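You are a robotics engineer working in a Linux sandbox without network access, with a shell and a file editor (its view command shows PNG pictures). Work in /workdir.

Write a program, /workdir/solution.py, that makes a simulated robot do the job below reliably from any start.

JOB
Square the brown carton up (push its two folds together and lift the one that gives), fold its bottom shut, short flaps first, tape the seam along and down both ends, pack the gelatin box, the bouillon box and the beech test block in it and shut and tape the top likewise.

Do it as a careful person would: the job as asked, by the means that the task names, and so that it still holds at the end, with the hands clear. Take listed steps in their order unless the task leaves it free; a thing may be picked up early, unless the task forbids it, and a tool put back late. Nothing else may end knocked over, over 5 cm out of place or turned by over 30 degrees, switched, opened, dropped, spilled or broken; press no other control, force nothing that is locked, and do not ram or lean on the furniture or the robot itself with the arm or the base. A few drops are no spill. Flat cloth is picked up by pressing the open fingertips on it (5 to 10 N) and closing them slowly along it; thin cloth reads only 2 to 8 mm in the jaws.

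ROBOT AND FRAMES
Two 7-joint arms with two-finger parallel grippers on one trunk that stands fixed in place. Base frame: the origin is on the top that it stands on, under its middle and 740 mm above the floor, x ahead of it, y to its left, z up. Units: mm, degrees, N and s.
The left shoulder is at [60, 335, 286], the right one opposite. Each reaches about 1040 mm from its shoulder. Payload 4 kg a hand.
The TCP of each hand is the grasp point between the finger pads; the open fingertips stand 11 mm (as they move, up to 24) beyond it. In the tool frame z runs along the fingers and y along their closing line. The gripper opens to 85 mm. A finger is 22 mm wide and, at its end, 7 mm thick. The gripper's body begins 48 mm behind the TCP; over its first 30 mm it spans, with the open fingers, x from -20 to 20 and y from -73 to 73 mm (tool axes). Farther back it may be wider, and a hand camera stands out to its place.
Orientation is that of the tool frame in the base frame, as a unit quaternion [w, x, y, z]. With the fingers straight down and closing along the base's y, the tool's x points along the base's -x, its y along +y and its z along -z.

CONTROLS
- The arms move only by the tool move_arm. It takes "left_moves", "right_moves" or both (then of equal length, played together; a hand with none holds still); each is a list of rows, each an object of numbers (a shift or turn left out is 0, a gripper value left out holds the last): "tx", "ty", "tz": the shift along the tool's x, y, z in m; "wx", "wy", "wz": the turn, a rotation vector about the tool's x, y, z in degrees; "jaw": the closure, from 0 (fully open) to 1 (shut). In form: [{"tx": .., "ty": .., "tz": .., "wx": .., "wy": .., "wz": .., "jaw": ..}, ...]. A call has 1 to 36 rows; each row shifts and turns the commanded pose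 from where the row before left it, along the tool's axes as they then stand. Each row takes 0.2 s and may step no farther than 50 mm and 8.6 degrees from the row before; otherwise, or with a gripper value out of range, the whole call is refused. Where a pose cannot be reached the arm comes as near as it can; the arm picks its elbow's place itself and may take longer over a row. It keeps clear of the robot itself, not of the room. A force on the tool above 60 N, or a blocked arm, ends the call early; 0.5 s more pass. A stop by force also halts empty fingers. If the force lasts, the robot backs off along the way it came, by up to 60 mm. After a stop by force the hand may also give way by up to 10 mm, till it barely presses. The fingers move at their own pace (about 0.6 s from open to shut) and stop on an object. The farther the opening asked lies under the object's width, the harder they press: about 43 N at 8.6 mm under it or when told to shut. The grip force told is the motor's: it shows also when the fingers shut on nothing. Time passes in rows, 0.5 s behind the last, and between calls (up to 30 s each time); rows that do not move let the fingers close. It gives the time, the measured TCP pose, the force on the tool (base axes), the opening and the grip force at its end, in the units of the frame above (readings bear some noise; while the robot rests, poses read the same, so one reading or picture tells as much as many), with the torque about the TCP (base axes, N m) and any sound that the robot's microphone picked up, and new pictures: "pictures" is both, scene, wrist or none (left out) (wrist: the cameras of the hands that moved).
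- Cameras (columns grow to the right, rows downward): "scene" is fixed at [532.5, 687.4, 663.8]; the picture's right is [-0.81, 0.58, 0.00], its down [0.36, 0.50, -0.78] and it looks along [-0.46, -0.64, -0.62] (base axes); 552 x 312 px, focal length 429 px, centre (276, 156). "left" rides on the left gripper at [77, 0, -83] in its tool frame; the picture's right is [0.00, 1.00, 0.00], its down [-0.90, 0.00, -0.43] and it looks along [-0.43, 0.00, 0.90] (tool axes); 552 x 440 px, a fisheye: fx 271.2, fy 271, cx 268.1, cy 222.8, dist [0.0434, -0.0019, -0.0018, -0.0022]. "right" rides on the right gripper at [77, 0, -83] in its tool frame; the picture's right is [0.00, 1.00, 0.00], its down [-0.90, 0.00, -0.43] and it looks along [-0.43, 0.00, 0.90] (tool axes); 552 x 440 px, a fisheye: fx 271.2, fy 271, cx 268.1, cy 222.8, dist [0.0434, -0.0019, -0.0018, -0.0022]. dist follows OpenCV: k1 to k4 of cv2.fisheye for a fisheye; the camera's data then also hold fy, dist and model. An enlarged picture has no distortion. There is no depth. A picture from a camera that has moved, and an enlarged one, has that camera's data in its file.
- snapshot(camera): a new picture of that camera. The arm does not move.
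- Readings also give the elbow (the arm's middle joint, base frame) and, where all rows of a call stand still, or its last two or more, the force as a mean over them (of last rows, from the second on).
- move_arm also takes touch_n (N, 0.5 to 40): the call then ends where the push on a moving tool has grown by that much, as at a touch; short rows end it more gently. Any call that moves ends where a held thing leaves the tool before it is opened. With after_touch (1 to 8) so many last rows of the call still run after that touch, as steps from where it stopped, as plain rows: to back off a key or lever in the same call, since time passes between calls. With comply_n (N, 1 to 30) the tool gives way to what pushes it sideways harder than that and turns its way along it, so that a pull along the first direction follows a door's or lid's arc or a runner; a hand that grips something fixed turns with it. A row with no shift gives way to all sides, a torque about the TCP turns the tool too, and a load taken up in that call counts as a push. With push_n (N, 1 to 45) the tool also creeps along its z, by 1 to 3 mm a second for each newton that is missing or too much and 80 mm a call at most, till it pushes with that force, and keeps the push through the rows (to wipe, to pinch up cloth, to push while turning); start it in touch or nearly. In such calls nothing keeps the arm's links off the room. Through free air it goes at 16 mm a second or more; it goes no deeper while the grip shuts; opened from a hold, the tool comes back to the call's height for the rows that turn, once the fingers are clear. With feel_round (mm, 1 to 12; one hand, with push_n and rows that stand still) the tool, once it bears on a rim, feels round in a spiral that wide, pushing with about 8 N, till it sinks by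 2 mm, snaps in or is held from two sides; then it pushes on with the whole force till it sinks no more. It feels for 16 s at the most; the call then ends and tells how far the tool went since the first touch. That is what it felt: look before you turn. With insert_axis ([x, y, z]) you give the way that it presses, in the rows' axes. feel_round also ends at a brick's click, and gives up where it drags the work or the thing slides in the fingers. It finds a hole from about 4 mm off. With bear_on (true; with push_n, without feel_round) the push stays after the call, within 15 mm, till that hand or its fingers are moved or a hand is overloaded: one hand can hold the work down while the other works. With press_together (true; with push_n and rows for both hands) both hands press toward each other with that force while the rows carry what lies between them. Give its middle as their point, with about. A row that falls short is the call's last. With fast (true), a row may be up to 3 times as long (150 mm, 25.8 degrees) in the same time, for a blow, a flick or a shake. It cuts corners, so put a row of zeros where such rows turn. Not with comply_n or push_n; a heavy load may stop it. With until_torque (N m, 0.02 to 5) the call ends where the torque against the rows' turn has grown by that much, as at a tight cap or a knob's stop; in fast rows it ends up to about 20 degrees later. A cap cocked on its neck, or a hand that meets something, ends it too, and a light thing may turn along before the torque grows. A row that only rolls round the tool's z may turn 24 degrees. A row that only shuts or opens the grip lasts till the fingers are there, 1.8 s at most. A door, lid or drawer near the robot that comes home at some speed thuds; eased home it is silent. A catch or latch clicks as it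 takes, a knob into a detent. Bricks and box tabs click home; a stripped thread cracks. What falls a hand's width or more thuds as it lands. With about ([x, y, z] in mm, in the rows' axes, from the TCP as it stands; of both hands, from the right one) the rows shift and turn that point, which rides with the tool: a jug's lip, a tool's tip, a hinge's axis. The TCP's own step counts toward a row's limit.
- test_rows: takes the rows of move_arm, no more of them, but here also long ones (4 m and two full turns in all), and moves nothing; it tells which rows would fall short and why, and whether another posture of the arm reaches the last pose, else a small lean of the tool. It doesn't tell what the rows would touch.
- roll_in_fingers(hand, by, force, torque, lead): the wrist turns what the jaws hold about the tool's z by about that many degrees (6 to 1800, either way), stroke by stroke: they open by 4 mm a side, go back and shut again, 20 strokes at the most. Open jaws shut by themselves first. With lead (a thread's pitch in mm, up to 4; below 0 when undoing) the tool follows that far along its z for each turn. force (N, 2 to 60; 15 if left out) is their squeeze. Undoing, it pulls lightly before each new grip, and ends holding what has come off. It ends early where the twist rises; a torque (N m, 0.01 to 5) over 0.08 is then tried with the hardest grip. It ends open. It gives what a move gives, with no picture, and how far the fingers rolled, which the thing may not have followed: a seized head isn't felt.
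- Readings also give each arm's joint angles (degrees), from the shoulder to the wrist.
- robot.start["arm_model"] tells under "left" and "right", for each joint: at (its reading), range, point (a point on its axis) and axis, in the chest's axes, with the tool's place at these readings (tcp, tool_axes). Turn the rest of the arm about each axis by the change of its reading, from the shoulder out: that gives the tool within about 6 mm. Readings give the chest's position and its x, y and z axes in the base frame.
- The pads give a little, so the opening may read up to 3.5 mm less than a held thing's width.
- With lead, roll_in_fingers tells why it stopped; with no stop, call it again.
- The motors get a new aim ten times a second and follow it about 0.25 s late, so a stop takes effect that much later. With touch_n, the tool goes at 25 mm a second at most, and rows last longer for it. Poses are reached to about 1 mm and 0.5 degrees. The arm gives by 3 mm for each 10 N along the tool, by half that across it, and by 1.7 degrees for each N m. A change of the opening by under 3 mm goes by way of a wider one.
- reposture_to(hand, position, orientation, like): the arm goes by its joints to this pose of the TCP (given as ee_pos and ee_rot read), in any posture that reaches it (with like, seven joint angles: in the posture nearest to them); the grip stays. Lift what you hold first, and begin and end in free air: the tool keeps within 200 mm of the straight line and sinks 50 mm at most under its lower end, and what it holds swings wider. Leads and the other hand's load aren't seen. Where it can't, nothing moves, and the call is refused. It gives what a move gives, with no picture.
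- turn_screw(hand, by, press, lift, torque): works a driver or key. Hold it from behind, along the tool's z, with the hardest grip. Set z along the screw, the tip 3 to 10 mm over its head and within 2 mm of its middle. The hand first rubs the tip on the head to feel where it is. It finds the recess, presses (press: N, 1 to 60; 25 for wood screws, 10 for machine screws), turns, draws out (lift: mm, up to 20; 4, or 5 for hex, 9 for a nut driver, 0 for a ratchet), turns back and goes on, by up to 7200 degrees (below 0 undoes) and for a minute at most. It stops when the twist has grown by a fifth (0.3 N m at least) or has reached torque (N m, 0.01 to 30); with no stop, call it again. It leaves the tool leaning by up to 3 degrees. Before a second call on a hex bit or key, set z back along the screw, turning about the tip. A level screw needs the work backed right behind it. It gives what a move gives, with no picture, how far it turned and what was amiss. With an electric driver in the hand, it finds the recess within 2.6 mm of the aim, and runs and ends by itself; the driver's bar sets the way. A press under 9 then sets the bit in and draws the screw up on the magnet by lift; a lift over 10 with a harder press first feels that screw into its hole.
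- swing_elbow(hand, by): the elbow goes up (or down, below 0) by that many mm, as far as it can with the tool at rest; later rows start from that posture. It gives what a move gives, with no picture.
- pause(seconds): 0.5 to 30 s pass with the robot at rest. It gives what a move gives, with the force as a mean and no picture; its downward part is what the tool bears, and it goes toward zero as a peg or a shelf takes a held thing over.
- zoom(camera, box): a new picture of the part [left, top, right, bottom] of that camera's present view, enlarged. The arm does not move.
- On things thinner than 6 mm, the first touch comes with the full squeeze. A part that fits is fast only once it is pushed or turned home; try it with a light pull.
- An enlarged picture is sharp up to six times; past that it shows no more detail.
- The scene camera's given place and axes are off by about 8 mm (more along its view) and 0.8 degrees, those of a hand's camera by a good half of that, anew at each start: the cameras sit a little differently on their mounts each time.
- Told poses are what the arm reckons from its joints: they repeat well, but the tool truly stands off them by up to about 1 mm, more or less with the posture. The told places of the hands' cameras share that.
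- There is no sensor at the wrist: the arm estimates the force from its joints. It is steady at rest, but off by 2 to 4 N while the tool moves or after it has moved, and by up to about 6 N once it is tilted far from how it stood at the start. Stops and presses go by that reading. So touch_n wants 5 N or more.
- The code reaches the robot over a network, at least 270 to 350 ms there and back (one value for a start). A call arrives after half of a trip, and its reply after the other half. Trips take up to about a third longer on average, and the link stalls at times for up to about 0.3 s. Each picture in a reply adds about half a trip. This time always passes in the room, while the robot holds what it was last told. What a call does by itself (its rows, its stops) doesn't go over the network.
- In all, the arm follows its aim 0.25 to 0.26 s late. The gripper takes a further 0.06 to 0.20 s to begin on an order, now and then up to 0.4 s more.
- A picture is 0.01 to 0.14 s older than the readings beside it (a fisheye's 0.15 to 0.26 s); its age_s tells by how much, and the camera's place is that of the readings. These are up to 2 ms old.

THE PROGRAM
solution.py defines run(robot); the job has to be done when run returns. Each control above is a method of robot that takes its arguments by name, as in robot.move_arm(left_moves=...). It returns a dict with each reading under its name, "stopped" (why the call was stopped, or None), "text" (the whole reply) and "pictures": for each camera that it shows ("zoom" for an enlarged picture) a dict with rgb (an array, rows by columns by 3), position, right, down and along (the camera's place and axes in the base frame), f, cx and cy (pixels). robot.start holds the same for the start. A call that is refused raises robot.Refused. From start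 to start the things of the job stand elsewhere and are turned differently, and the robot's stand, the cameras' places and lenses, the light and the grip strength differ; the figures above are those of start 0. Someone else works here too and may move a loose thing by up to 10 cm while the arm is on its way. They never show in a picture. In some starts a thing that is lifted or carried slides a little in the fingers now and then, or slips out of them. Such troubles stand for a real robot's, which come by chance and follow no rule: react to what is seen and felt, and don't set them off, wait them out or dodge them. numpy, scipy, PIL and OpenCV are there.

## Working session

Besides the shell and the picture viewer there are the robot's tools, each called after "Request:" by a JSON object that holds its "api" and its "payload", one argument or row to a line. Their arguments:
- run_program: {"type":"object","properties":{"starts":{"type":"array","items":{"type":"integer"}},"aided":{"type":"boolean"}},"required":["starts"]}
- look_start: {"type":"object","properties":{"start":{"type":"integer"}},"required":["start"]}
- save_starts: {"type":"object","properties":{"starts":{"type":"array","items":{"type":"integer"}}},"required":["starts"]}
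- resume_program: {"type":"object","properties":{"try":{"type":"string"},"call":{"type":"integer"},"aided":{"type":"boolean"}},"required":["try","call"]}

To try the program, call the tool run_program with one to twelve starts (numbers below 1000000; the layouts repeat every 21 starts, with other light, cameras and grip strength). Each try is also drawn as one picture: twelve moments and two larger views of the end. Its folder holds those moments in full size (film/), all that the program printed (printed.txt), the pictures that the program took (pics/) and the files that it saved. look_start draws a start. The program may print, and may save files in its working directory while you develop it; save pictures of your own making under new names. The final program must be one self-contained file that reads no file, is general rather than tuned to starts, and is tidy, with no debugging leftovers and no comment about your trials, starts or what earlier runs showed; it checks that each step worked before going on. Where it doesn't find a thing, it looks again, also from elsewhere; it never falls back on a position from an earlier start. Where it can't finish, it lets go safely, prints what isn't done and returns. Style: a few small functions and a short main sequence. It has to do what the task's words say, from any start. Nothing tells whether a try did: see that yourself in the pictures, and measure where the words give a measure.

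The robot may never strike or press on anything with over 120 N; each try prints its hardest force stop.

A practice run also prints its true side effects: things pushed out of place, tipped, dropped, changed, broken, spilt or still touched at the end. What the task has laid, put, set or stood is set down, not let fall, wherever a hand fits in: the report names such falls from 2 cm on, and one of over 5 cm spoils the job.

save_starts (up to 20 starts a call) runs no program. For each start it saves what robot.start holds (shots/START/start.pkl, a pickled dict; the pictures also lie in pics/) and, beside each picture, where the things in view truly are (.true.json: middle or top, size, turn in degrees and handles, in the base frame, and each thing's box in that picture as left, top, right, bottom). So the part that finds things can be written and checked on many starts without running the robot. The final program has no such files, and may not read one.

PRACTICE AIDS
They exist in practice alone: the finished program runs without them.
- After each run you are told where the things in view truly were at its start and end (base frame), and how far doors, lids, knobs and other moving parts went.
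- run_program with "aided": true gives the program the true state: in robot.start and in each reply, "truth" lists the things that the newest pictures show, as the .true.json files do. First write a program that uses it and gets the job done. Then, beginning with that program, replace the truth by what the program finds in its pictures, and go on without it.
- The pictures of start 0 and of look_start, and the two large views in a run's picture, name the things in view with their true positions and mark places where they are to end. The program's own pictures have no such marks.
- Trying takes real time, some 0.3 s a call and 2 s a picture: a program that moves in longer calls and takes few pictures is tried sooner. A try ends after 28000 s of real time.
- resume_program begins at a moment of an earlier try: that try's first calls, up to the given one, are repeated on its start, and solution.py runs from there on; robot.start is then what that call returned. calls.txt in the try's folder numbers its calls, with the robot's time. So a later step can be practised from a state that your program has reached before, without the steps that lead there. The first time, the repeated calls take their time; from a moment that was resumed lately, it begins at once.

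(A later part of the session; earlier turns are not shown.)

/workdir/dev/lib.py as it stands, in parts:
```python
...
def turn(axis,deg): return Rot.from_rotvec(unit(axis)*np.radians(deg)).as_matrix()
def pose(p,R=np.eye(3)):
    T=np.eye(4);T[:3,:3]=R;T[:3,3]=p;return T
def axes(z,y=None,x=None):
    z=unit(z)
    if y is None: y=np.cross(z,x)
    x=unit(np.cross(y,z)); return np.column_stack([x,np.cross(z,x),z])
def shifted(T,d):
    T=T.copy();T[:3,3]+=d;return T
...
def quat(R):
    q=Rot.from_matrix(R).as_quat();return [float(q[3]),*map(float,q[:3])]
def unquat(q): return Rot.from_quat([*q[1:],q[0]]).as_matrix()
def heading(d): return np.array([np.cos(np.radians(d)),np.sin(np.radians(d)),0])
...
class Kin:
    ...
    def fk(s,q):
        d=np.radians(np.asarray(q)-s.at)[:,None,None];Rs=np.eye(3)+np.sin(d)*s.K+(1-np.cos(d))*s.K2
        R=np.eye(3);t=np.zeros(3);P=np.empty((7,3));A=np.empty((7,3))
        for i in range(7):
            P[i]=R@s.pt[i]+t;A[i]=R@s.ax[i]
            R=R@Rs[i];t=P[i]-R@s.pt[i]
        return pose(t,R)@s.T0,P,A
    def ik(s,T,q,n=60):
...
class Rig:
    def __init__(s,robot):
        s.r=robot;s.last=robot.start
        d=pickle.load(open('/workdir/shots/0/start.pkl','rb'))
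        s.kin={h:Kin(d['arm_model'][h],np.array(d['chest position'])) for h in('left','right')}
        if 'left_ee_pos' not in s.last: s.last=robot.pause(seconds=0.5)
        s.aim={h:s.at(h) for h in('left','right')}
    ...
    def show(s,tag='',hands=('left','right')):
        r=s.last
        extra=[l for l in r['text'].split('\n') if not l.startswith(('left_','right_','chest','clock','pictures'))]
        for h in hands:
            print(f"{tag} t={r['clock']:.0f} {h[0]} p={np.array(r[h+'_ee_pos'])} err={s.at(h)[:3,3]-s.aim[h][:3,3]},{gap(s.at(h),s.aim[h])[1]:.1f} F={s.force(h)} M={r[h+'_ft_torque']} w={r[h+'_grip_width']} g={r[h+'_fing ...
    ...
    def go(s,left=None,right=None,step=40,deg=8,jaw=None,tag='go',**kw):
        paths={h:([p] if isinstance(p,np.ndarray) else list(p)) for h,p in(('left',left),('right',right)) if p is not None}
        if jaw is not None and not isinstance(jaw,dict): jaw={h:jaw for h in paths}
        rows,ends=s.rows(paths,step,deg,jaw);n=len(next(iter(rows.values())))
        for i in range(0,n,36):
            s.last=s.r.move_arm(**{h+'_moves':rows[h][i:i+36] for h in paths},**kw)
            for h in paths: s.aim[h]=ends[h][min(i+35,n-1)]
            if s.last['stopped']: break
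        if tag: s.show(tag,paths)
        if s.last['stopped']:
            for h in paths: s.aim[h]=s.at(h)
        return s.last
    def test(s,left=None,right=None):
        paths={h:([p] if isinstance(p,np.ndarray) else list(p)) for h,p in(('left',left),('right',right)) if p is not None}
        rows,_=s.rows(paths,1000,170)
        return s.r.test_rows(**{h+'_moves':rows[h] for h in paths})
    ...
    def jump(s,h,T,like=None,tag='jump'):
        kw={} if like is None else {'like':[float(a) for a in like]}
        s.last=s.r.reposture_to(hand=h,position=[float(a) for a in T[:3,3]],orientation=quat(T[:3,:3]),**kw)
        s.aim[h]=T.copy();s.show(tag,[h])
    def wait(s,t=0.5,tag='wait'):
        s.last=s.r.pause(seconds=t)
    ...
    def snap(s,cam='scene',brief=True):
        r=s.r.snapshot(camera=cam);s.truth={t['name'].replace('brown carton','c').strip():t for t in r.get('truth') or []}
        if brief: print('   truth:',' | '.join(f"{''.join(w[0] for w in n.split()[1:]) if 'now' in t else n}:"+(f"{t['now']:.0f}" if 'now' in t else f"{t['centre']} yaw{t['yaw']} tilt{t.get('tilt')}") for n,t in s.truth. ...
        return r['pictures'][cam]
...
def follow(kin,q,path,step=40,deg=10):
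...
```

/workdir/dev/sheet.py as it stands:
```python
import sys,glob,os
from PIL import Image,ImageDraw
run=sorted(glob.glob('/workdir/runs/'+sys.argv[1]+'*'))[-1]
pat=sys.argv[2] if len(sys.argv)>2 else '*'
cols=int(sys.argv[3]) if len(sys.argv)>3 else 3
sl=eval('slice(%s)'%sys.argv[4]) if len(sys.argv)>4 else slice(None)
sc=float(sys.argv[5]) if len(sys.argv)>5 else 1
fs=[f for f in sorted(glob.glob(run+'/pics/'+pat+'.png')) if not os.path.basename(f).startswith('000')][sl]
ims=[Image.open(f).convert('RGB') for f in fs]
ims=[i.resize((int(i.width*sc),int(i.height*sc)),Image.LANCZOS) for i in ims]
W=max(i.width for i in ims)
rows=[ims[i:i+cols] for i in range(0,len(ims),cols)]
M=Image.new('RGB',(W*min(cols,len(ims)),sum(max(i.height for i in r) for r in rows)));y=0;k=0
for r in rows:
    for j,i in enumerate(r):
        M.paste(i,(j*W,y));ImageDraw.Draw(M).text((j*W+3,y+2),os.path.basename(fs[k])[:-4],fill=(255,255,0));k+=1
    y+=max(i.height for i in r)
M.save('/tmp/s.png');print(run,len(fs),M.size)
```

View /workdir/dev/hand.png

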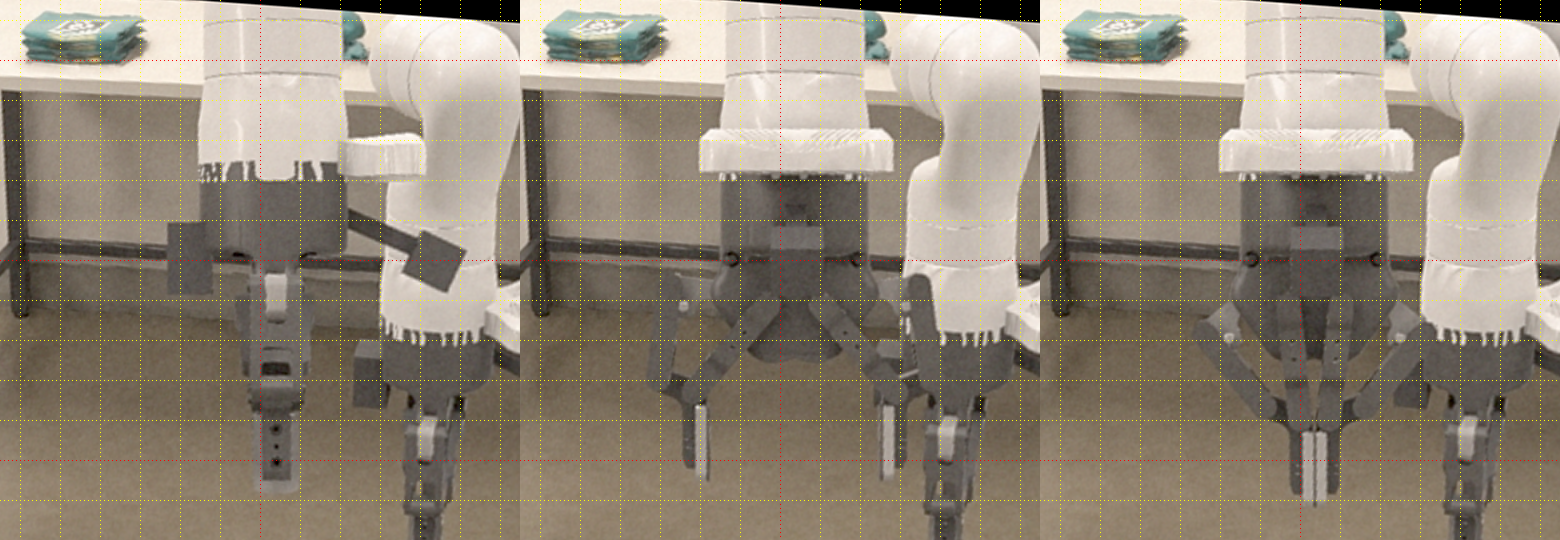

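```bash
cd /workdir && cat > /tmp/a.py <<'EOF'
import sys,json;sys.path.insert(0,'/workdir/dev')
from lib import *
d=pickle.load(open('/workdir/shots/12/start.pkl','rb'))
k=Kin(d['arm_model']['left'],np.array(d['chest position']))
q=np.array(d['left_joint angles']);T=k.fk(q)[0];print(q)
path=[pose([300,600,300],axes(-Z,x=heading(225))),pose([60,720,300],axes(-Z,x=heading(270))),pose([-200,600,300],axes(-Z,x=heading(315))),pose([-330,400,230],axes(-Z,x=X))]
obs=[[74,-47,73,100,44,95,131],[38,-52,73,95,49,100,127],[-6,-53,70,98,50,101,123],[-39,-61,74,104,58,97,109]]
for P,o in zip(path,obs):
    qs=follow(k,q,[T,P],40,8);print(qs[-1],o,k.fk(o)[0][:3,3]);q=np.array(o,float);T=P
for s in range(20):
    d=pickle.load(open(f'/workdir/shots/{s}/start.pkl','rb'));print(s,d['left_joint angles'],d['right_joint angles'])
for h in ('left','right'):
    k=Kin(d['arm_model'][h],np.array(d['chest position']))
    F,P,A=k.fk(np.zeros(7));print(F.round(3));print(np.c_[P,A*100])
EOF
python3 /tmp/a.py
```

```text
[111.9 -40.4  74.5 101.3  38.7  91.1 138.9]
[ 74.1 -46.2  73.6 100.4  44.   94.3 132. ] [74, -47, 73, 100, 44, 95, 131] [299.2 600.4 301.3]
[ 38.2 -51.8  72.7  95.7  49.6  99.9 126.4] [38, -52, 73, 95, 49, 100, 127] [ 59.3 720.2 300.5]
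[ -5.1 -55.9  66.5  98.1  51.6 104.3 119.6] [-6, -53, 70, 98, 50, 101, 123] [-200.8  603.4  298. ]
[-39.5 -60.9  74.  103.4  57.8  97.  109.9] [-39, -61, 74, 104, 58, 97, 109] [-327.7  402.4  227.9]
0 [-2.0, 21.5, -43.8, 80.3, 14.8, 84.0, 138.7] [36.5, 36.3, 74.9, 92.5, -35.6, 79.1, -137.3]
1 [-5.3, 19.9, -38.6, 97.8, 13.3, 66.9, 143.3] [-40.6, 33.3, -80.8, 85.6, 33.0, 88.5, 140.9]
2 [29.6, 19.8, 50.5, 96.6, -16.0, 71.3, -155.6] [34.1, 30.7, -6.9, 78.3, 3.6, 71.1, 138.7]
3 [22.9, 17.0, 57.1, 89.6, -14.4, 81.2, -144.8] [46.1, 21.4, -0.2, 82.8, 0.1, 75.9, 133.8]
4 [2.2, 18.2, 36.6, 87.7, -11.0, 77.7, -144.6] [47.3, 25.9, -1.8, 85.5, 0.9, 68.5, 130.9]
5 [-26.1, 21.1, 22.2, 76.2, -7.9, 84.1, -132.1] [47.4, 23.8, 0.7, 86.8, -0.3, 69.3, 133.3]
6 [-3.6, 12.5, -30.2, 91.9, 6.4, 77.3, 152.6] [-8.6, 20.2, -45.3, 91.6, 14.8, 74.4, 141.2]
7 [11.6, 6.8, 35.9, 96.6, -4.1, 77.9, -155.1] [53.5, 29.1, 2.7, 79.0, -1.4, 71.9, 129.3]
8 [-39.1, 21.9, 2.6, 82.8, -1.0, 75.2, -138.3] [48.8, 22.8, 1.5, 79.0, -0.6, 78.2, 132.8]
9 [-45.7, 31.9, -94.9, 97.0, 31.8, 86.6, 127.8] [22.9, 24.1, -15.9, 79.0, 6.6, 77.8, 141.1]
10 [-22.8, 22.9, 20.1, 81.1, -7.9, 77.3, -136.8] [47.7, 25.0, -1.1, 83.1, 0.5, 71.9, 131.2]
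11 [-0.4, 18.1, -36.1, 83.9, 10.6, 81.5, 143.9] [-41.8, 32.5, -81.0, 85.1, 32.1, 89.3, 141.9]
12 [111.9, -40.4, 74.5, 101.3, 38.7, 91.1, 138.9] [47.1, 19.1, 2.6, 77.3, -0.8, 83.6, 135.5]
13 [5.3, 14.2, 37.8, 98.8, -9.2, 70.1, -145.2] [50.1, 26.8, 0.1, 81.2, -0.1, 71.9, 130.2]
14 [-10.5, 29.3, 28.8, 80.7, -14.2, 73.6, -139.8] [50.2, 25.9, 0.9, 80.0, -0.4, 74.0, 130.7]
15 [-1.7, 18.6, -37.1, 87.7, 11.3, 77.5, 143.6] [-39.4, 36.9, -82.0, 89.0, 36.7, 85.9, 136.4]
16 [36.1, 28.6, -1.4, 79.3, 0.7, 72.1, 142.5] [32.9, 28.0, 70.7, 82.3, -26.2, 87.9, -143.4]
17 [8.2, 11.5, 39.5, 99.5, -7.7, 71.7, -146.9] [52.7, 25.4, 3.8, 72.5, -1.7, 82.2, 130.9]
18 [0.3, 7.8, 32.6, 95.7, -4.3, 77.7, -147.1] [51.3, 26.1, 1.3, 75.7, -0.6, 78.1, 130.0]
19 [1.4, 8.8, 33.1, 97.4, -5.0, 75.3, -147.4] [52.2, 29.3, 0.8, 80.2, -0.4, 70.5, 128.7]
[[  -1.    -0.     0.    59.9]
 [   0.    -1.     0.   328.8]
 [   0.     0.     1.  1330.6]
 [   0.     0.     0.     1. ]]
[[  59.9  330.2  157.7    0.     0.  -100. ]
 [  59.9  335.6  286.    -0.   100.     0. ]
 [  59.9  342.   496.4    0.    -0.   100. ]
 [  59.9  335.6  706.8   -0.   100.     0. ]
 [  59.9  329.2  915.3    0.    -0.   100. ]
 [  59.9  329.  1021.1    0.   100.     0. ]
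 [  59.9  328.8 1188.5    0.     0.   100. ]]
[[  -1.    -0.    -0.    59.8]
 [   0.    -1.    -0.  -328.5]
 [  -0.    -0.     1.  1330.7]
 [   0.     0.     0.     1. ]]
[[  59.9 -329.8  157.7    0.     0.   100. ]
 [  59.9 -335.1  286.    -0.   100.     0. ]
 [  59.9 -341.5  496.4    0.    -0.  -100. ]
 [  59.9 -335.2  706.8   -0.   100.     0. ]
 [  59.8 -328.8  915.3   -0.     0.  -100. ]
 [  59.8 -328.6 1021.2   -0.   100.     0. ]
 [  59.8 -328.5 1188.7    0.     0.  -100. ]]
```

```bash
cd /workdir && cat > dev/plan.py <<'EOF'
from lib import *
HANDS=('left','right')
OTHER={'left':'right','right':'left'}
def hand_balls(w):
    y=w/2+6;s=w/85
    return np.array([[0,y,12-13*s,11],[0,-y,12-13*s,11],[0,y+8,-18-13*s,17],[0,-y-8,-18-13*s,17],[0,42+12*s,-62-5*s,20],[0,-42-12*s,-62-5*s,20],[0,0,-72,25],
      [0,0,-120,42],[-40,0,-100,22],[80,0,-100,20],[57,26,-152,24],[57,-26,-152,24],[0,0,-170,40],[0,0,-215,40],[0,0,-260,48]],float)
def balls(kin,q,extra):
    T,P,A=kin.fk(q)
    u=np.linspace(0,1,7)[:,None];v=np.linspace(0,1,6)[1:,None]
    arm=np.c_[np.vstack([P[1]+(P[3]-P[1])*u,P[3]+(P[5]-P[3])*v]),[62,55,50,48,48,55,62,55,45,42,42,52]]
    return np.vstack([arm,np.c_[extra[:,:3]@T[:3,:3].T+T[:3,3],extra[:,3]]])
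POLE=np.array([[0,0,15,55],[40,0,72,34],[0,0,72,34],[-50,0,72,38]]+[[-0.125*(z-80),0,z,24] for z in range(110,1100,40)],float)
BASES=np.array([[60,s*330,z,50] for s in(1,-1) for z in(25,75,125,175,225)],float)
def box_gap(B,T,half):
    d=np.abs((B[:,:3]-T[:3,3])@T[:3,:3])-half
    return np.linalg.norm(np.maximum(d,0),axis=1)+np.minimum(d.max(1),0)-B[:,3]
def ball_gap(A,B):
    return (np.linalg.norm(A[:,None,:3]-B[None,:,:3],axis=2)-A[:,None,3]-B[None,:,3]).min()
class World:
    def __init__(s,g):
        s.g=g;s.fixed=[];s.loose={};s.load={h:np.zeros((0,4)) for h in HANDS}
    def checker(s,h,loose=True,other=True,w=None):
        g=s.g;o=OTHER[h];ex=np.vstack([hand_balls(g.last[h+'_grip_width'] if w is None else w),s.load[h]])
        obst=[POLE,BASES]
        if other is not False: obst.append(balls(g.kin[o],g.q(o) if other is True else other,np.vstack([hand_balls(g.last[o+'_grip_width']),s.load[o]])))
        obst=np.vstack(obst);boxes=s.fixed+(list(s.loose.values()) if loose else [])
        def room(q):
            B=balls(g.kin[h],q,ex)
            lo=(B[:,2]-B[:,3]);lo=lo.min() if loose else lo[:12].min()
            return min(lo,ball_gap(B[3:],obst),ball_gap(B[11:],B[:4]),ball_gap(B[12:24],B[4:9]),*[box_gap(B[1:],*b).min() for b in boxes])
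        return room
    def posture(s,h,path,n=40,seed=0,other=True,w=None):
        g=s.g;kin=g.kin[h];rs=np.random.RandomState(seed);best=None;q0=g.q(h);room=s.checker(h,False,other,w)
        for i in range(n):
            q=q0 if i==0 else rs.uniform(kin.rng[:,0],kin.rng[:,1])*0.8
            qs=follow(kin,q,path)
            if qs is None: continue
            m=np.minimum(qs-kin.rng[:,0],kin.rng[:,1]-qs).min(0);c=min(room(a) for a in qs)
            sc=np.sqrt(np.minimum(m,30)).sum()*8+np.sqrt(np.clip(c,0,80))*10+min(c,0)*10-np.abs(qs[0]-q0).max()*0.08+min(np.abs(qs[:,[1,5]]).min(),20)
            if best is None or sc>best[0]: best=(sc,qs[0],m.min(),c)
        print('posture',h,best and (best[1],round(best[2]),round(best[3])))
        return best[1]
    def route(s,h,goal,margin=25):
        g=s.g;kin=g.kin[h];q0=np.clip(g.q(h),*kin.rng.T);room=s.checker(h);rs=np.random.RandomState(0)
        r0,r1=room(q0),room(goal)
        def ok(q): return room(q)>min(margin,r0-2+0.7*np.abs(q-q0).max(),r1-2+0.7*np.abs(q-goal).max())
        def free(a,b):
            n=int(np.abs(a-b).max()/3)+2
            return all(ok(a+(b-a)*u) for u in rs.permutation(np.linspace(0,1,n)[1:]))
        if free(q0,goal): return [q0,goal]
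        trees=[[(q0,None)],[(goal,None)]];path=None
        def grow(t,q):
            i=int(np.argmin([np.linalg.norm(a-q) for a,_ in t]))
            while True:
                a=t[i][0];d=np.abs(q-a).max();b=q if d<20 else a+(q-a)*20/d
                if not free(a,b): return i,False
                t.append((b,i));i=len(t)-1
                if d<20: return i,True
        def chain(t,i): return [] if i is None else chain(t,t[i][1])+[t[i][0]]
        for k in range(1500):
            u=rs.rand();q=np.clip(q0+(goal-q0)*u+rs.randn(7)*(25+k/5),*kin.rng.T)
            i,_=grow(trees[k%2],q);j,done=grow(trees[1-k%2],trees[k%2][i][0])
            if done:
                if k%2: i,j=j,i
                path=chain(trees[0],i)+chain(trees[1],j)[::-1][1:];break
        if path is None: raise RuntimeError(f'no route {r0} {r1}')
        out=[path[0]];i=0
        while i<len(path)-1:
            i=next(j for j in range(len(path)-1,i,-1) if j==i+1 or free(path[i],path[j]));out.append(path[i])
        return out
    def travel(s,h,goal,T=None):
        g=s.g;kin=g.kin[h];path=s.route(h,goal);n=0;t0=g.last['clock']
        def hops(a,b):
            p=np.array([kin.fk(a+(b-a)*u)[0][:3,3] for u in np.linspace(0,1,9)])
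            if p[:,2].min()>min(p[0,2],p[-1,2])-30 and np.linalg.norm(p-np.linspace(p[0],p[-1],9),axis=1).max()<130: return [b]
            return hops(a,(a+b)/2)+hops((a+b)/2,b)
        qs=[q for a,b in zip(path,path[1:]) for q in hops(a,b)]
        for q in qs:
            g.jump(h,T if (q is qs[-1] and T is not None) else kin.fk(q)[0],q,tag=None)
            if np.abs(g.q(h)-q).max()>3: print('hop off',q,g.q(h))
        g.show(f'travel {len(qs)} hops {g.last["clock"]-t0:.0f}s',[h])
    def reach(s,h,path,**kw):
        path=[path] if isinstance(path,np.ndarray) else path
        s.travel(h,s.posture(h,path,**kw),path[0])
    def leaflet(s,c,yaw):
        T=pose([*c,133],turn(Z,yaw));s.fixed=[(T,np.array([210,97,133.])),(T@pose([0,230,0]),np.array([2000,100,2000.]))]
EOF
python3 - <<'EOF'
s=open('/workdir/dev/lib.py').read()
s=s.replace("s.aim[h]=T.copy();s.show(tag,[h])","s.aim[h]=T.copy()\n        if tag: s.show(tag,[h])")
s=s.replace("'chest','clock','pictures'))]","'chest','clock','pictures')) and 'joints allow' not in l]")
s=s.replace("            if s.last['stopped']: break","            if s.last['stopped'] or 'out of reach' in s.last['text']: break")
s=s.replace("        if s.last['stopped']:\n","        if s.last['stopped'] or 'out of reach' in s.last['text']:\n")
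open('/workdir/dev/lib.py','w').write(s)
EOF
cat > solution.py <<'EOF'
import sys,os
sys.path.insert(0,'/workdir/dev')
from plan import *
def run(robot):
    g=Rig(robot);t0=time.time();W=World(g);W.leaflet([-250,-9],128)
    c=np.array([99,123,0.]);e=heading(123);b=heading(33)
    W.loose['gun']=(pose([-333,377,29],turn(Z,-124)),np.array([155,63,30.]))
    g.go(left=g.aim['left'],right=g.aim['right'],jaw=0.5)
    # finger side face touching point P, hand leaning outward (out), camera on the outer side
    def side(P,out,lean,depth):
        z=-Z*np.cos(np.radians(lean))-out*np.sin(np.radians(lean));R=axes(z,x=out)
        return pose(P-R@[-11,0,21-depth],R)
    L0=side(c-122*e+2*Z,-e,15,0)
    fold=lambda a,r=150:c+110*e+r*(np.cos(np.radians(a))*e+np.sin(np.radians(a))*Z)+2*Z
    R0=side(c+272*e+13*Z-25*b,e,30,0);L0=shifted(L0,6*Z-25*b)
    W.reach('right',[shifted(L0,80*Z),L0],other=False)
    W.reach('left',[shifted(R0,100*Z),R0,side(fold(45)-25*b,e,30,5),side(fold(90)-25*b,e,30,5)])
    g.snap()
    print(g.test(left=[R0,side(fold(20)-25*b,e,30,5),side(fold(45)-25*b,e,30,5),side(fold(90)-25*b,e,30,5)])['text'])
    print(time.time()-t0)
EOF
```

```text
(no output)
```

Request:
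{"api": "run_program", "payload": {
  "starts": [12],
  "aided": true
}}

```text
start 12: the program crashed; ended at 10 s after 3 calls; force stops 0; side effects: none; picture: runs/009_start12/film.png
truly, at the start (base frame, mm): brown carton middle [99.0, 123.0, 2.0], turned 123.0 degrees; gelatin box middle [85.0, -157.0, 15.0], turned 148.0 degrees; brown carton inside top [137.0, 147.0, 79.0], turned 123.0 degrees; bouillon box middle [300.0, -28.0, 16.0], turned 61.0 degrees; beech test block middle [194.0, -123.0, 18.0], turned 129.0 degrees; brown carton left bottom flap middle [190.0, 140.0, 8.0], turned to 0.0 degrees (shut 90.0, open 0.0); brown carton front bottom flap middle [174.0, 172.0, 2.0], turned to 0.0 degrees (shut 90.0, open 0.0); brown carton left wall middle [119.0, 94.0, 8.0], turned to 2.0 degrees (shut 90.0, open 0.0); brown carton back bottom flap middle [92.0, 297.0, 11.0], turned to 0.0 degrees (shut 90.0, open 0.0)
truly, at the end (base frame, mm): brown carton middle [99.0, 123.0, 2.0], turned 123.0 degrees; gelatin box middle [85.0, -157.0, 15.0], turned 148.0 degrees; brown carton inside top [137.0, 147.0, 79.0], turned 123.0 degrees; bouillon box middle [300.0, -28.0, 16.0], turned 61.0 degrees; beech test block middle [194.0, -123.0, 18.0], turned 129.0 degrees; brown carton left wall middle [119.0, 94.0, 8.0], turned to 2.0 degrees (shut 90.0, open 0.0); brown carton left top flap middle [48.0, 47.0, 8.0], turned to 0.0 degrees (shut 90.0, open 0.0); brown carton left bottom flap middle [190.0, 140.0, 8.0], turned to 0.0 degrees (shut 90.0, open 0.0); brown carton front top flap middle [25.0, 74.0, 2.0], turned to 0.0 degrees (shut 90.0, open 0.0); brown carton front bottom flap middle [174.0, 172.0, 2.0], turned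 to 0.0 degrees (shut 90.0, open 0.0); brown carton back wall middle [17.0, 248.0, 11.0], turned to 178.0 degrees (shut 90.0, open 0.0); brown carton back top flap middle [-57.0, 200.0, 11.0], turned to 0.0 degrees (shut 90.0, open 0.0); brown carton back bottom flap middle [92.0, 297.0, 11.0], turned to 0.0 degrees (shut 90.0, open 0.0); carton leaflet middle [-250.0, -9.0, 133.0], turned 128.0 degrees
truly, parts that move: brown carton left bottom flap turns from 90 (shut) to 0 (open) degrees: 0 at the start, 0 to 0 on the way, 0 at the end; brown carton front bottom flap turns from 90 (shut) to 0 (open) degrees: 0 at the start, 0 to 0 on the way, 0 at the end; brown carton left wall turns from 90 (shut) to 0 (open) degrees: 2 at the start, 2 to 2 on the way, 2 at the end; brown carton back bottom flap turns from 90 (shut) to 0 (open) degrees: 0 at the start, 0 to 0 on the way, 0 at the end; brown carton left top flap turns from 90 (shut) to 0 (open) degrees: 0 at the start, 0 to 0 on the way, 0 at the end; brown carton front top flap turns from 90 (shut) to 0 (open) degrees: 0 at the start, 0 to 0 on the way, 0 at the end; brown carton back wall turns from 90 (shut) to 0 (open) degrees: 178 at the start, 178 to 178 on the way, 178 at the end; brown carton back top flap turns from 90 (shut) to 0 (open) degrees: 0 at the start, 0 to 0 on the way, 0 at the end
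go t=1 l p=[403.7 364.7 311.3] err=[ 0.2 -0.2  0. ],0.0 F=[-0.5  0.6  0.6] M=[-0.12, -0.04, 0.03] w=42.4 g=0.1 q=[112 -40  74 101  39  91 139]
go t=1 r p=[375.7  -8.5 339.2] err=[-0.1 -0.1  0.1],0.0 F=[ 0.4 -0.5  0. ] M=[0.06, 0.01, 0.04] w=42.4 g=0.1 q=[ 47  19   3  77  -1  84 136]
posture right (array([101. ,  25.7,  51.7, 133.3, 121.2, -40.8, 119.3]), 8, 42)
hop off [101.   25.7  51.7 133.3 121.2 -40.8 119.3] [ 97.5  24.2  46.4 133.6 122.5 -38.  117.7]
travel 2 hops 9s t=10 r p=[152.9  -6.4 105.2] err=[-0.3  0.  -0.2],0.3 F=[-0.7 -0.4 -1.2] M=[0.14, -0.01, -0.01] w=42.4 g=0.1 q=[ 98  24  46 134 122 -38 118]
posture left None
Traceback (most recent call last):
  File "solution.py", line 17, in run
    W.reach('left',[shifted(R0,100*Z),R0,side(fold(45)-25*b,e,30,5),side(fold(90)-25*b,e,30,5)])
    ~~~~~~~^^^^^^^^^^^^^^^^^^^^^^^^^^^^^^^^^^^^^^^^^^^^^^^^^^^^^^^^^^^^^^^^^^^^^^^^^^^^^^^^^^^^^
  File "/workdir/dev/plan.py", line 85, in reach
    s.travel(h,s.posture(h,path,**kw),path[0])
               ~~~~~~~~~^^^^^^^^^^^^^
  File "/workdir/dev/plan.py", line 43, in posture
    return best[1]
           ~~~~^^^
TypeError: 'NoneType' object is not subscriptable
```

```bash
cd /workdir && cat > dev/dry.py <<'EOF'
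"""Kinematic stand-in for the robot: python3 dev/dry.py START|state.pkl [file]"""
import sys,runpy,copy
sys.path.insert(0,'/workdir/dev')
from plan import *
class Dry:
    class Refused(Exception): pass
    def __init__(s,src):
        s.start=pickle.load(open(src if src.endswith('pkl') else f'/workdir/shots/{src}/start.pkl','rb'));s.s=dict(s.start);s.s['text']='';s.s['stopped']=None
        d=pickle.load(open('/workdir/shots/0/start.pkl','rb'));s.pics=d['pictures']
        s.kin={h:Kin(d['arm_model'][h],np.array(d['chest position'])) for h in HANDS};s.dry=True
    def set(s,h,q,T):
        s.s[h+'_joint angles']=list(q);s.s[h+'_ee_pos']=list(T[:3,3]);s.s[h+'_ee_rot']=quat(T[:3,:3])
    def move_arm(s,**kw):
        s.s['text']=''
        for h in HANDS:
            rows=kw.get(h+'_moves')
            if not rows: continue
            T=pose(s.s[h+'_ee_pos'],unquat(s.s[h+'_ee_rot']));q=s.s[h+'_joint angles']
            for r in rows:
                T=T@pose([1000*r.get(k,0) for k in('tx','ty','tz')],Rot.from_rotvec(np.radians([r.get(k,0) for k in('wx','wy','wz')])).as_matrix())
                q,e=s.kin[h].ik(T,q)
                if e>2: s.s['text']=f'!!!! {h} SHORT {e:.0f}'
                if 'jaw' in r: s.s[h+'_grip_width']=round(85*(1-r['jaw']),1)
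            s.set(h,q,T);n=len(rows)
        s.s['clock']+=0.2*n+0.8
        return dict(s.s)
    def reposture_to(s,hand,position,orientation,like=None):
        T=pose(position,unquat(orientation));q,e=s.kin[hand].ik(T,like or s.s[hand+'_joint angles']);s.set(hand,q,T);s.s['clock']+=4;return dict(s.s)
    def pause(s,seconds): s.s['clock']+=seconds;return dict(s.s)
    def test_rows(s,**kw): return {'text':'dry'}
    def snapshot(s,camera): return {'pictures':s.pics,'truth':[]}
    def zoom(s,camera,box): return {'pictures':{'zoom':s.pics['scene']},'truth':[]}
if __name__=='__main__':
    runpy.run_path(sys.argv[2] if len(sys.argv)>2 else '/workdir/solution.py')['run'](Dry(sys.argv[1]))
EOF
cat >> dev/lib.py <<'EOF'
def save(g,name='state'):
    if not g.r.__class__.__name__=='Dry': pickle.dump({k:v for k,v in g.last.items() if k!='pictures'},open(name+'.pkl','wb'))
EOF
cat > solution.py <<'EOF'
import sys,os
sys.path.insert(0,'/workdir/dev')
from plan import *
def run(robot):
    g=Rig(robot);t0=time.time();W=World(g);W.leaflet([514,-6],-89)
    c=np.array([164,-35,0.]);e=heading(-85);f=heading(5)
    g.go(left=g.aim['left'],right=g.aim['right'],jaw=1)
    def side(P,out,lean,depth,fw):
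        z=-Z*np.cos(np.radians(lean))-out*np.sin(np.radians(lean));R=axes(z,x=out)
        R=axes(z*np.cos(np.radians(fw))-f*np.sin(np.radians(fw)),x=R[:,0])
        return pose(P-R@[-11,0,22-depth],R)
    L0=side(c-120*e+5*Z,-e,20,0,15);L1=shifted(L0,9*e)
    fold=lambda a,r=150:c+110*e+r*(np.cos(np.radians(a))*e+np.sin(np.radians(a))*Z)+2*Z
    R0=side(c+272*e+5*Z,e,20,0,25)
    R=lambda a,r=148:side(fold(a,r),e,20,min(4+a/4,14),25)
    W.reach('left',[shifted(L0,80*Z),L0],other=False)
    W.reach('right',[shifted(R0,100*Z),R0,R(45),R(90)])
    g.go(left=L0,right=R0,step=20)
    g.go(left=L1,right=R(2.5),step=3)
    g.snap('right');g.snap('left');save(g)
    for a0,a1 in((3,10),(10,30),(30,60),(60,90)):
        g.go(right=[R(a) for a in np.linspace(a0,a1,10)]);g.show('',['left']);g.snap('left')
    print(time.time()-t0)
EOF
python3 dev/dry.py 2
```

```text
go t=1 l p=[464.5 381.  267.9] err=[0. 0. 0.],0.0 F=[0. 0. 0.] M=[0.0, 0.0, 0.0] w=0.0 g=0.0 q=[  30   20   51   97  -16   71 -156] 
go t=1 r p=[460.1 -13.2 237.4] err=[-0.  0.  0.],0.0 F=[0. 0. 0.] M=[0.0, 0.0, 0.0] w=0.0 g=0.0 q=[ 34  31  -7  78   4  71 139] 
posture left NoneTraceback (most recent call last):
  File "/workdir/dev/dry.py", line 34, in <module>
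    runpy.run_path(sys.argv[2] if len(sys.argv)>2 else '/workdir/solution.py')['run'](Dry(sys.argv[1]))
    ~~~~~~~~~~~~~~~~~~~~~~~~~~~~~~~~~~~~~~~~~~~~~~~~~~~~~~~~~~~~~~~~~~~~~~~~~~~~~~~~~^^^^^^^^^^^^^^^^^^
  File "/workdir/solution.py", line 16, in run
    W.reach('left',[shifted(L0,80*Z),L0],other=False)
    ~~~~~~~^^^^^^^^^^^^^^^^^^^^^^^^^^^^^^^^^^^^^^^^^^
  File "/workdir/dev/plan.py", line 85, in reach
    s.travel(h,s.posture(h,path,**kw),path[0])
               ~~~~~~~~~^^^^^^^^^^^^^
  File "/workdir/dev/plan.py", line 43, in posture
    return best[1]
           ~~~~^^^
TypeError: 'NoneType' object is not subscriptable
```

```bash
cd /workdir && sed -i 's/-e,20,0,15)/-e,20,0,32)/; s/e,20,0,25)/e,20,0,32)/; s/14),25)/14),32)/; s/+5\*Z/+6*Z/g' solution.py && python3 dev/dry.py 2
```

```text
go t=1 l p=[464.5 381.  267.9] err=[0. 0. 0.],0.0 F=[0. 0. 0.] M=[0.0, 0.0, 0.0] w=0.0 g=0.0 q=[  30   20   51   97  -16   71 -156] 
go t=1 r p=[460.1 -13.2 237.4] err=[-0.  0.  0.],0.0 F=[0. 0. 0.] M=[0.0, 0.0, 0.0] w=0.0 g=0.0 q=[ 34  31  -7  78   4  71 139] 
posture left (array([ 24.2,  29.8,  -1.5, 135.8, -45.5,  45.4, -73.5]), 8, 42)
travel 2 hops 8s t=9 l p=[163.7 102.2  99.8] err=[0. 0. 0.],0.0 F=[0. 0. 0.] M=[0.0, 0.0, 0.0] w=0.0 g=0.0 q=[ 24  30  -2 136 -46  45 -74] 
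posture right (array([ 26.3,  37.5,  54.5, 130.7, -26.2,  69. , -27.9]), 10, 65)
travel 2 hops 8s t=17 r p=[ 200.8 -321.6  119.8] err=[0. 0. 0.],0.0 F=[0. 0. 0.] M=[0.0, 0.0, 0.0] w=0.0 g=0.0 q=[ 26  37  54 131 -26  69 -28] 
go t=19 l p=[163.7 102.2  19.8] err=[ 0.  0. -0.],0.0 F=[0. 0. 0.] M=[0.0, 0.0, 0.0] w=0.0 g=0.0 q=[ 20  46  -7 137 -58  32 -57] 
go t=19 r p=[ 200.8 -321.6   19.8] err=[-0.  0.  0.],0.0 F=[0. 0. 0.] M=[0.0, 0.0, 0.0] w=0.0 g=0.0 q=[ 18  53  43 132 -41  56 -17] 
go t=21 l p=[164.5  93.2  19.8] err=[0. 0. 0.],0.0 F=[0. 0. 0.] M=[0.0, 0.0, 0.0] w=0.0 g=0.0 q=[ 21  46  -7 136 -58  32 -58] 
go t=21 r p=[ 197.  -306.4   18.5] err=[-0.  0.  0.],0.0 F=[0. 0. 0.] M=[0.0, 0.0, 0.0] w=0.0 g=0.0 q=[ 20  53  42 133 -43  55 -18] 
   truth: 
   truth: 
go t=24 r p=[ 195.8 -303.8   36.3] err=[-0.  0.  0.],0.0 F=[0. 0. 0.] M=[0.0, 0.0, 0.0] w=0.0 g=0.0 q=[ 22  50  44 134 -41  57 -20] 
 t=24 l p=[164.5  93.2  19.8] err=[0. 0. 0.],0.0 F=[0. 0. 0.] M=[0.0, 0.0, 0.0] w=0.0 g=0.0 q=[ 21  46  -7 136 -58  32 -58] 
   truth: 
go t=26 r p=[ 191.5 -285.1   80.6] err=[-0.  0.  0.],0.0 F=[0. 0. 0.] M=[0.0, 0.0, 0.0] w=0.0 g=0.0 q=[ 28  42  48 135 -35  63 -27] 
 t=26 l p=[164.5  93.2  19.8] err=[0. 0. 0.],0.0 F=[0. 0. 0.] M=[0.0, 0.0, 0.0] w=0.0 g=0.0 q=[ 21  46  -7 136 -58  32 -58] 
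   truth: 
go t=29 r p=[ 185.4 -230.5  132.8] err=[0. 0. 0.],0.0 F=[0. 0. 0.] M=[0.0, 0.0, 0.0] w=0.0 g=0.0 q=[ 42  32  52 134 -33  70 -42] 
 t=29 l p=[164.5  93.2  19.8] err=[0. 0. 0.],0.0 F=[0. 0. 0.] M=[0.0, 0.0, 0.0] w=0.0 g=0.0 q=[ 21  46  -7 136 -58  32 -58] 
   truth: 
go t=32 r p=[ 178.9 -156.8  152.6] err=[0. 0. 0.],0.0 F=[0. 0. 0.] M=[0.0, 0.0, 0.0] w=0.0 g=0.0 q=[ 56  28  50 131 -38  73 -56] 
 t=32 l p=[164.5  93.2  19.8] err=[0. 0. 0.],0.0 F=[0. 0. 0.] M=[0.0, 0.0, 0.0] w=0.0 g=0.0 q=[ 21  46  -7 136 -58  32 -58] 
   truth: 
0.5591394901275635
```

```bash
cd /workdir && python3 - <<'EOF'
s=open('solution.py').read()
i=s.index("    L0=side");j=s.index("    W.reach('left'")
s=s[:i]+'''    L=lambda a:side(c-110*e+(5+max(0,a-30)/4)*Z,-e,max(0,a-30)/2,0,32)
    L1=L(0);L0=shifted(L1,-12*e)
    fold=lambda a,r=150:c+110*e+r*(np.cos(np.radians(a))*e+np.sin(np.radians(a))*Z)+2*Z
    R=lambda a,r=147:side(fold(a,r),e,min(a/2,20),min(3+a/4,14),32)
    R0=shifted(R(2.5),14*e)
'''+s[j:]
s=s.replace("g.go(right=[R(a) for a in np.linspace(a0,a1,10)]);g.show('',['left']);g.snap('left')","g.go(left=[L(a) for a in np.linspace(a0,a1,10)],right=[R(a) for a in np.linspace(a0,a1,10)]);g.snap('left')")
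open('solution.py','w').write(s)
EOF
python3 dev/dry.py 2 | grep -E "posture|SHORT|Error"
```

```text
posture left (array([  35.2,   30.2,   -5. ,  124.6,  -25.2,   51.7, -114.7]), 19, 38)
posture right (array([-129.9,  -44.6, -106.1,  129.7,  -27.4,   70.6,  -37.8]), 12, 57)
```

Request:
{"api": "run_program", "payload": {
  "starts": [2],
  "aided": true
}}

```text
start 2: the program ran to its end; ended at 37 s after 18 calls; force stops 0; side effects: none; picture: runs/010_start2/film.png
truly, at the start (base frame, mm): brown carton middle [164.0, -35.0, 2.0], turned -85.0 degrees; gelatin box middle [317.0, 240.0, 15.0], turned 72.0 degrees; brown carton inside top [120.0, -39.0, 79.0], turned -85.0 degrees; bouillon box middle [62.0, 139.0, 16.0], turned 95.0 degrees; beech test block middle [119.0, 230.0, 18.0], turned 38.0 degrees; carton leaflet middle [514.0, -6.0, 133.0], turned -89.0 degrees; brown carton front top flap middle [253.0, -27.0, 2.0], turned to 0.0 degrees (shut 90.0, open 0.0); brown carton left top flap middle [246.0, 8.0, 8.0], turned to 0.0 degrees (shut 90.0, open 0.0); brown carton back top flap middle [266.0, -176.0, 11.0], turned to 0.0 degrees (shut 90.0, open 0.0); brown carton left wall middle [161.0, 0.0, 8.0], turned to 2.0 degrees (shut 90.0, open 0.0); brown carton back wall middle [177.0, -184.0, 11.0], turned to 178.0 degrees (shut 90.0, open 0.0); brown carton left bottom flap middle [76.0, -8.0, 8.0], turned to 0.0 degrees (shut 90.0, open 0.0)
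truly, at the end (base frame, mm): brown carton middle [165.0, -36.0, 2.0], turned -85.0 degrees; gelatin box middle [317.0, 240.0, 15.0], turned 72.0 degrees; brown carton inside top [120.0, -40.0, 79.0], turned -85.0 degrees; bouillon box middle [62.0, 139.0, 16.0], turned 95.0 degrees; beech test block middle [119.0, 230.0, 18.0], turned 38.0 degrees; brown carton left wall middle [162.0, -1.0, 8.0], turned to 2.0 degrees (shut 90.0, open 0.0); brown carton left top flap middle [246.0, 6.0, 8.0], turned to 0.0 degrees (shut 90.0, open 0.0); brown carton left bottom flap middle [77.0, -8.0, 9.0], turned to -1.0 degrees (shut 90.0, open 0.0); brown carton back wall middle [177.0, -186.0, 11.0], turned to 178.0 degrees (shut 90.0, open 0.0); brown carton front top flap middle [253.0, -29.0, 2.0], turned to 0.3 degrees (shut 90.0, open 0.0); brown carton front bottom flap middle [76.0, -44.0, 2.0], turned to 1.1 degrees (shut 90.0, open 0.0); brown carton back top flap middle [266.0, -178.0, 11.0], turned to 0.1 degrees (shut 90.0, open 0.0); brown carton back bottom flap middle [89.0, -193.0, 11.0], turned to 0.5 degrees (shut 90.0, open 0.0); carton leaflet middle [514.0, -6.0, 133.0], turned -89.0 degrees; red tape gun middle [202.0, -494.0, 29.0], turned -9.0 degrees
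truly, parts that move: brown carton front top flap turns from 90 (shut) to 0 (open) degrees: 0 at the start, 0 to 0.3 on the way, 0.3 at the end; brown carton left top flap turns from 90 (shut) to 0 (open) degrees: 0 at the start, 0 to 0 on the way, 0 at the end; brown carton back top flap turns from 90 (shut) to 0 (open) degrees: 0 at the start, 0 to 0.1 on the way, 0.1 at the end; brown carton left wall turns from 90 (shut) to 0 (open) degrees: 2 at the start, 2 to 2 on the way, 2 at the end; brown carton back wall turns from 90 (shut) to 0 (open) degrees: 178 at the start, 178 to 178 on the way, 178 at the end; brown carton left bottom flap turns from 90 (shut) to 0 (open) degrees: 0 at the start, -1 to 0 on the way, -1 at the end; brown carton front bottom flap turns from 90 (shut) to 0 (open) degrees: 0 at the start, 0 to 1.1 on the way, 1.1 at the end; brown carton back bottom flap turns from 90 (shut) to 0 (open) degrees: 0 at the start, 0 to 0.5 on the way, 0.5 at the end
 126  -30   38 -106]
go t=21 r p=[ 198.  -315.    23.3] err=[-0.3  0.3 -0.5],0.2 F=[ 0.5  0.7 -2.2] M=[-0.1, 0.3, 0.03] w=0.0 g=16.3 q=[-138  -59 -119  133  -45   60  -27]
go t=23 l p=[164.8  88.3  23.8] err=[-0.3  1.7  0.1],0.2 F=[0.2 4.9 1.9] M=[0.14, 0.23, -0.03] w=0.0 g=10.1 q=[  36   43   -6  125  -30   39 -108]
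go t=23 r p=[ 197.7 -302.6   23.6] err=[ 0.6 -1.3 -0.2],0.4 F=[ 0.2 -5.2 -2.3] M=[-0.04, 0.15, -0.1] w=0.0 g=10.2 q=[-136  -59 -119  133  -46   60  -29]
   truth: c:[164.0, -33.0, 2.0] yaw-85.0 tilt0 | lw:2 | rw:2 | ltf:0 | rtf:-0 | bw:178 | rbf:-0 | lbf:0 | ftf:0 | btf:0 | bbf:0 | fbf:0
   truth: c:[164.0, -33.0, 2.0] yaw-85.0 tilt0 | lw:2 | rw:2 | ltf:0 | rtf:-0 | bw:178 | rbf:-0 | lbf:0 | ftf:0 | btf:0 | bbf:0 | fbf:0
go t=26 l p=[164.2  89.1  23.7] err=[-0.9  2.5  0. ],0.4 F=[0.5 6.7 2.3] M=[0.25, 0.21, -0.09] w=0.0 g=10.2 q=[  36   43   -6  125  -30   40 -108]
go t=26 r p=[ 196.9 -302.2   39.9] err=[ 0.9 -2.  -0.6],0.6 F=[ 2.  -7.4 -2.9] M=[-0.05, 0.3, -0.18] w=0.0 g=10.3 q=[-138  -56 -118  133  -44   62  -26]
   truth: c:[163.0, -32.0, 7.0] yaw-85.0 tilt3 | lw:2 | rw:2 | ltf:0 | rtf:-0 | bw:178 | rbf:-0 | lbf:0 | ftf:0 | btf:0 | bbf:0 | fbf:0
go t=30 l p=[165.2  86.2  23.6] err=[ 0.1 -0.4 -0.1],0.2 F=[ 0.8 -0.6 -0.3] M=[0.25, 0.27, -0.01] w=0.0 g=15.1 q=[  36   43   -6  125  -30   39 -108]
go t=30 r p=[ 191.8 -283.5   81.3] err=[-0.1  0.5 -0.8],0.2 F=[ 0.9 -1.1 -2.7] M=[0.16, 0.21, -0.14] w=0.0 g=16.4 q=[-142  -49 -117  133  -38   69  -22]
   truth: c:[165.0, -36.0, 2.0] yaw-85.0 tilt0 | lw:2 | rw:2 | ltf:0 | bw:178 | rtf:0 | lbf:-1 | rbf:-0 | ftf:0 | btf:0 | bbf:0 | fbf:1
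go t=33 l p=[164.4  90.4  27.8] err=[-0.3 -0.6  0.1],0.2 F=[ 0.7 -0.1 -0.2] M=[0.15, 0.38, -0.06] w=0.0 g=14.9 q=[ 17  45 -18 133 -38  28 -85]
go t=33 r p=[ 185.2 -229.5  131.7] err=[-0.1  0.5 -0.2],0.3 F=[ 0.3 -0.3 -2.6] M=[0.11, 0.15, -0.2] w=0.0 g=16.2 q=[-133  -40 -114  131  -35   78  -30]
   truth: c:[165.0, -36.0, 2.0] yaw-85.0 tilt0 | lw:2 | ltf:0 | rw:2 | bw:178 | lbf:-1 | ftf:0 | rtf:0 | btf:0 | rbf:-0 | bbf:0 | fbf:1
go t=36 l p=[164.4  94.2  30.9] err=[ 0.  -0.2  0.2],0.2 F=[-0.2 -1.2 -1.3] M=[0.09, 0.33, -0.12] w=0.0 g=15.2 q=[ -5  54 -33 139 -43  17 -64]
go t=36 r p=[ 178.1 -157.1  151.3] err=[-0.8 -0.3 -0.3],0.3 F=[-0.1 -0.5 -1. ] M=[0.15, -0.02, -0.19] w=0.0 g=15.8 q=[-118  -38 -113  129  -41   83  -44]
   truth: c:[165.0, -36.0, 2.0] yaw-85.0 tilt0 | lw:2 | ltf:0 | lbf:-1 | bw:178 | ftf:0 | rw:2 | fbf:1 | btf:0 | bbf:0 | rtf:0 | rbf:-0
64.6005527973175
```

```bash
cd /workdir && cat runs/010_start2/calls.txt | head -12; python3 dev/sheet.py 010 '*' 3 0,3 1
```

```text
1 1.5 s move_arm
2 3.8 s reposture_to
3 5.8 s reposture_to
4 7.8 s reposture_to
5 13.7 s reposture_to
6 18.9 s reposture_to
7 20.8 s move_arm
8 22.6 s move_arm
9 22.9 s snapshot
10 23.4 s snapshot
11 26.4 s move_arm
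12 26.7 s snapshot
/workdir/runs/010_start2 3 (1656, 440)
```

View /tmp/s.png

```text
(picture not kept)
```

```bash
cd /workdir && cat > solution.py <<'EOF'
import sys,os
sys.path.insert(0,'/workdir/dev')
from plan import *
def run(robot):
    g=Rig(robot);t0=time.time();W=World(g);W.leaflet([514,-6],-89)
    c=np.array([164,-35,0.]);e=heading(-85);f=heading(5)
    for k in range(5):
        g.go(left=shifted(g.aim['left'],2*e),right=shifted(g.aim['right'],-2*e+1.5*Z),step=1)
        g.snap('right')
    save(g)
    print(time.time()-t0)
EOF
```

```text
(no output)
```

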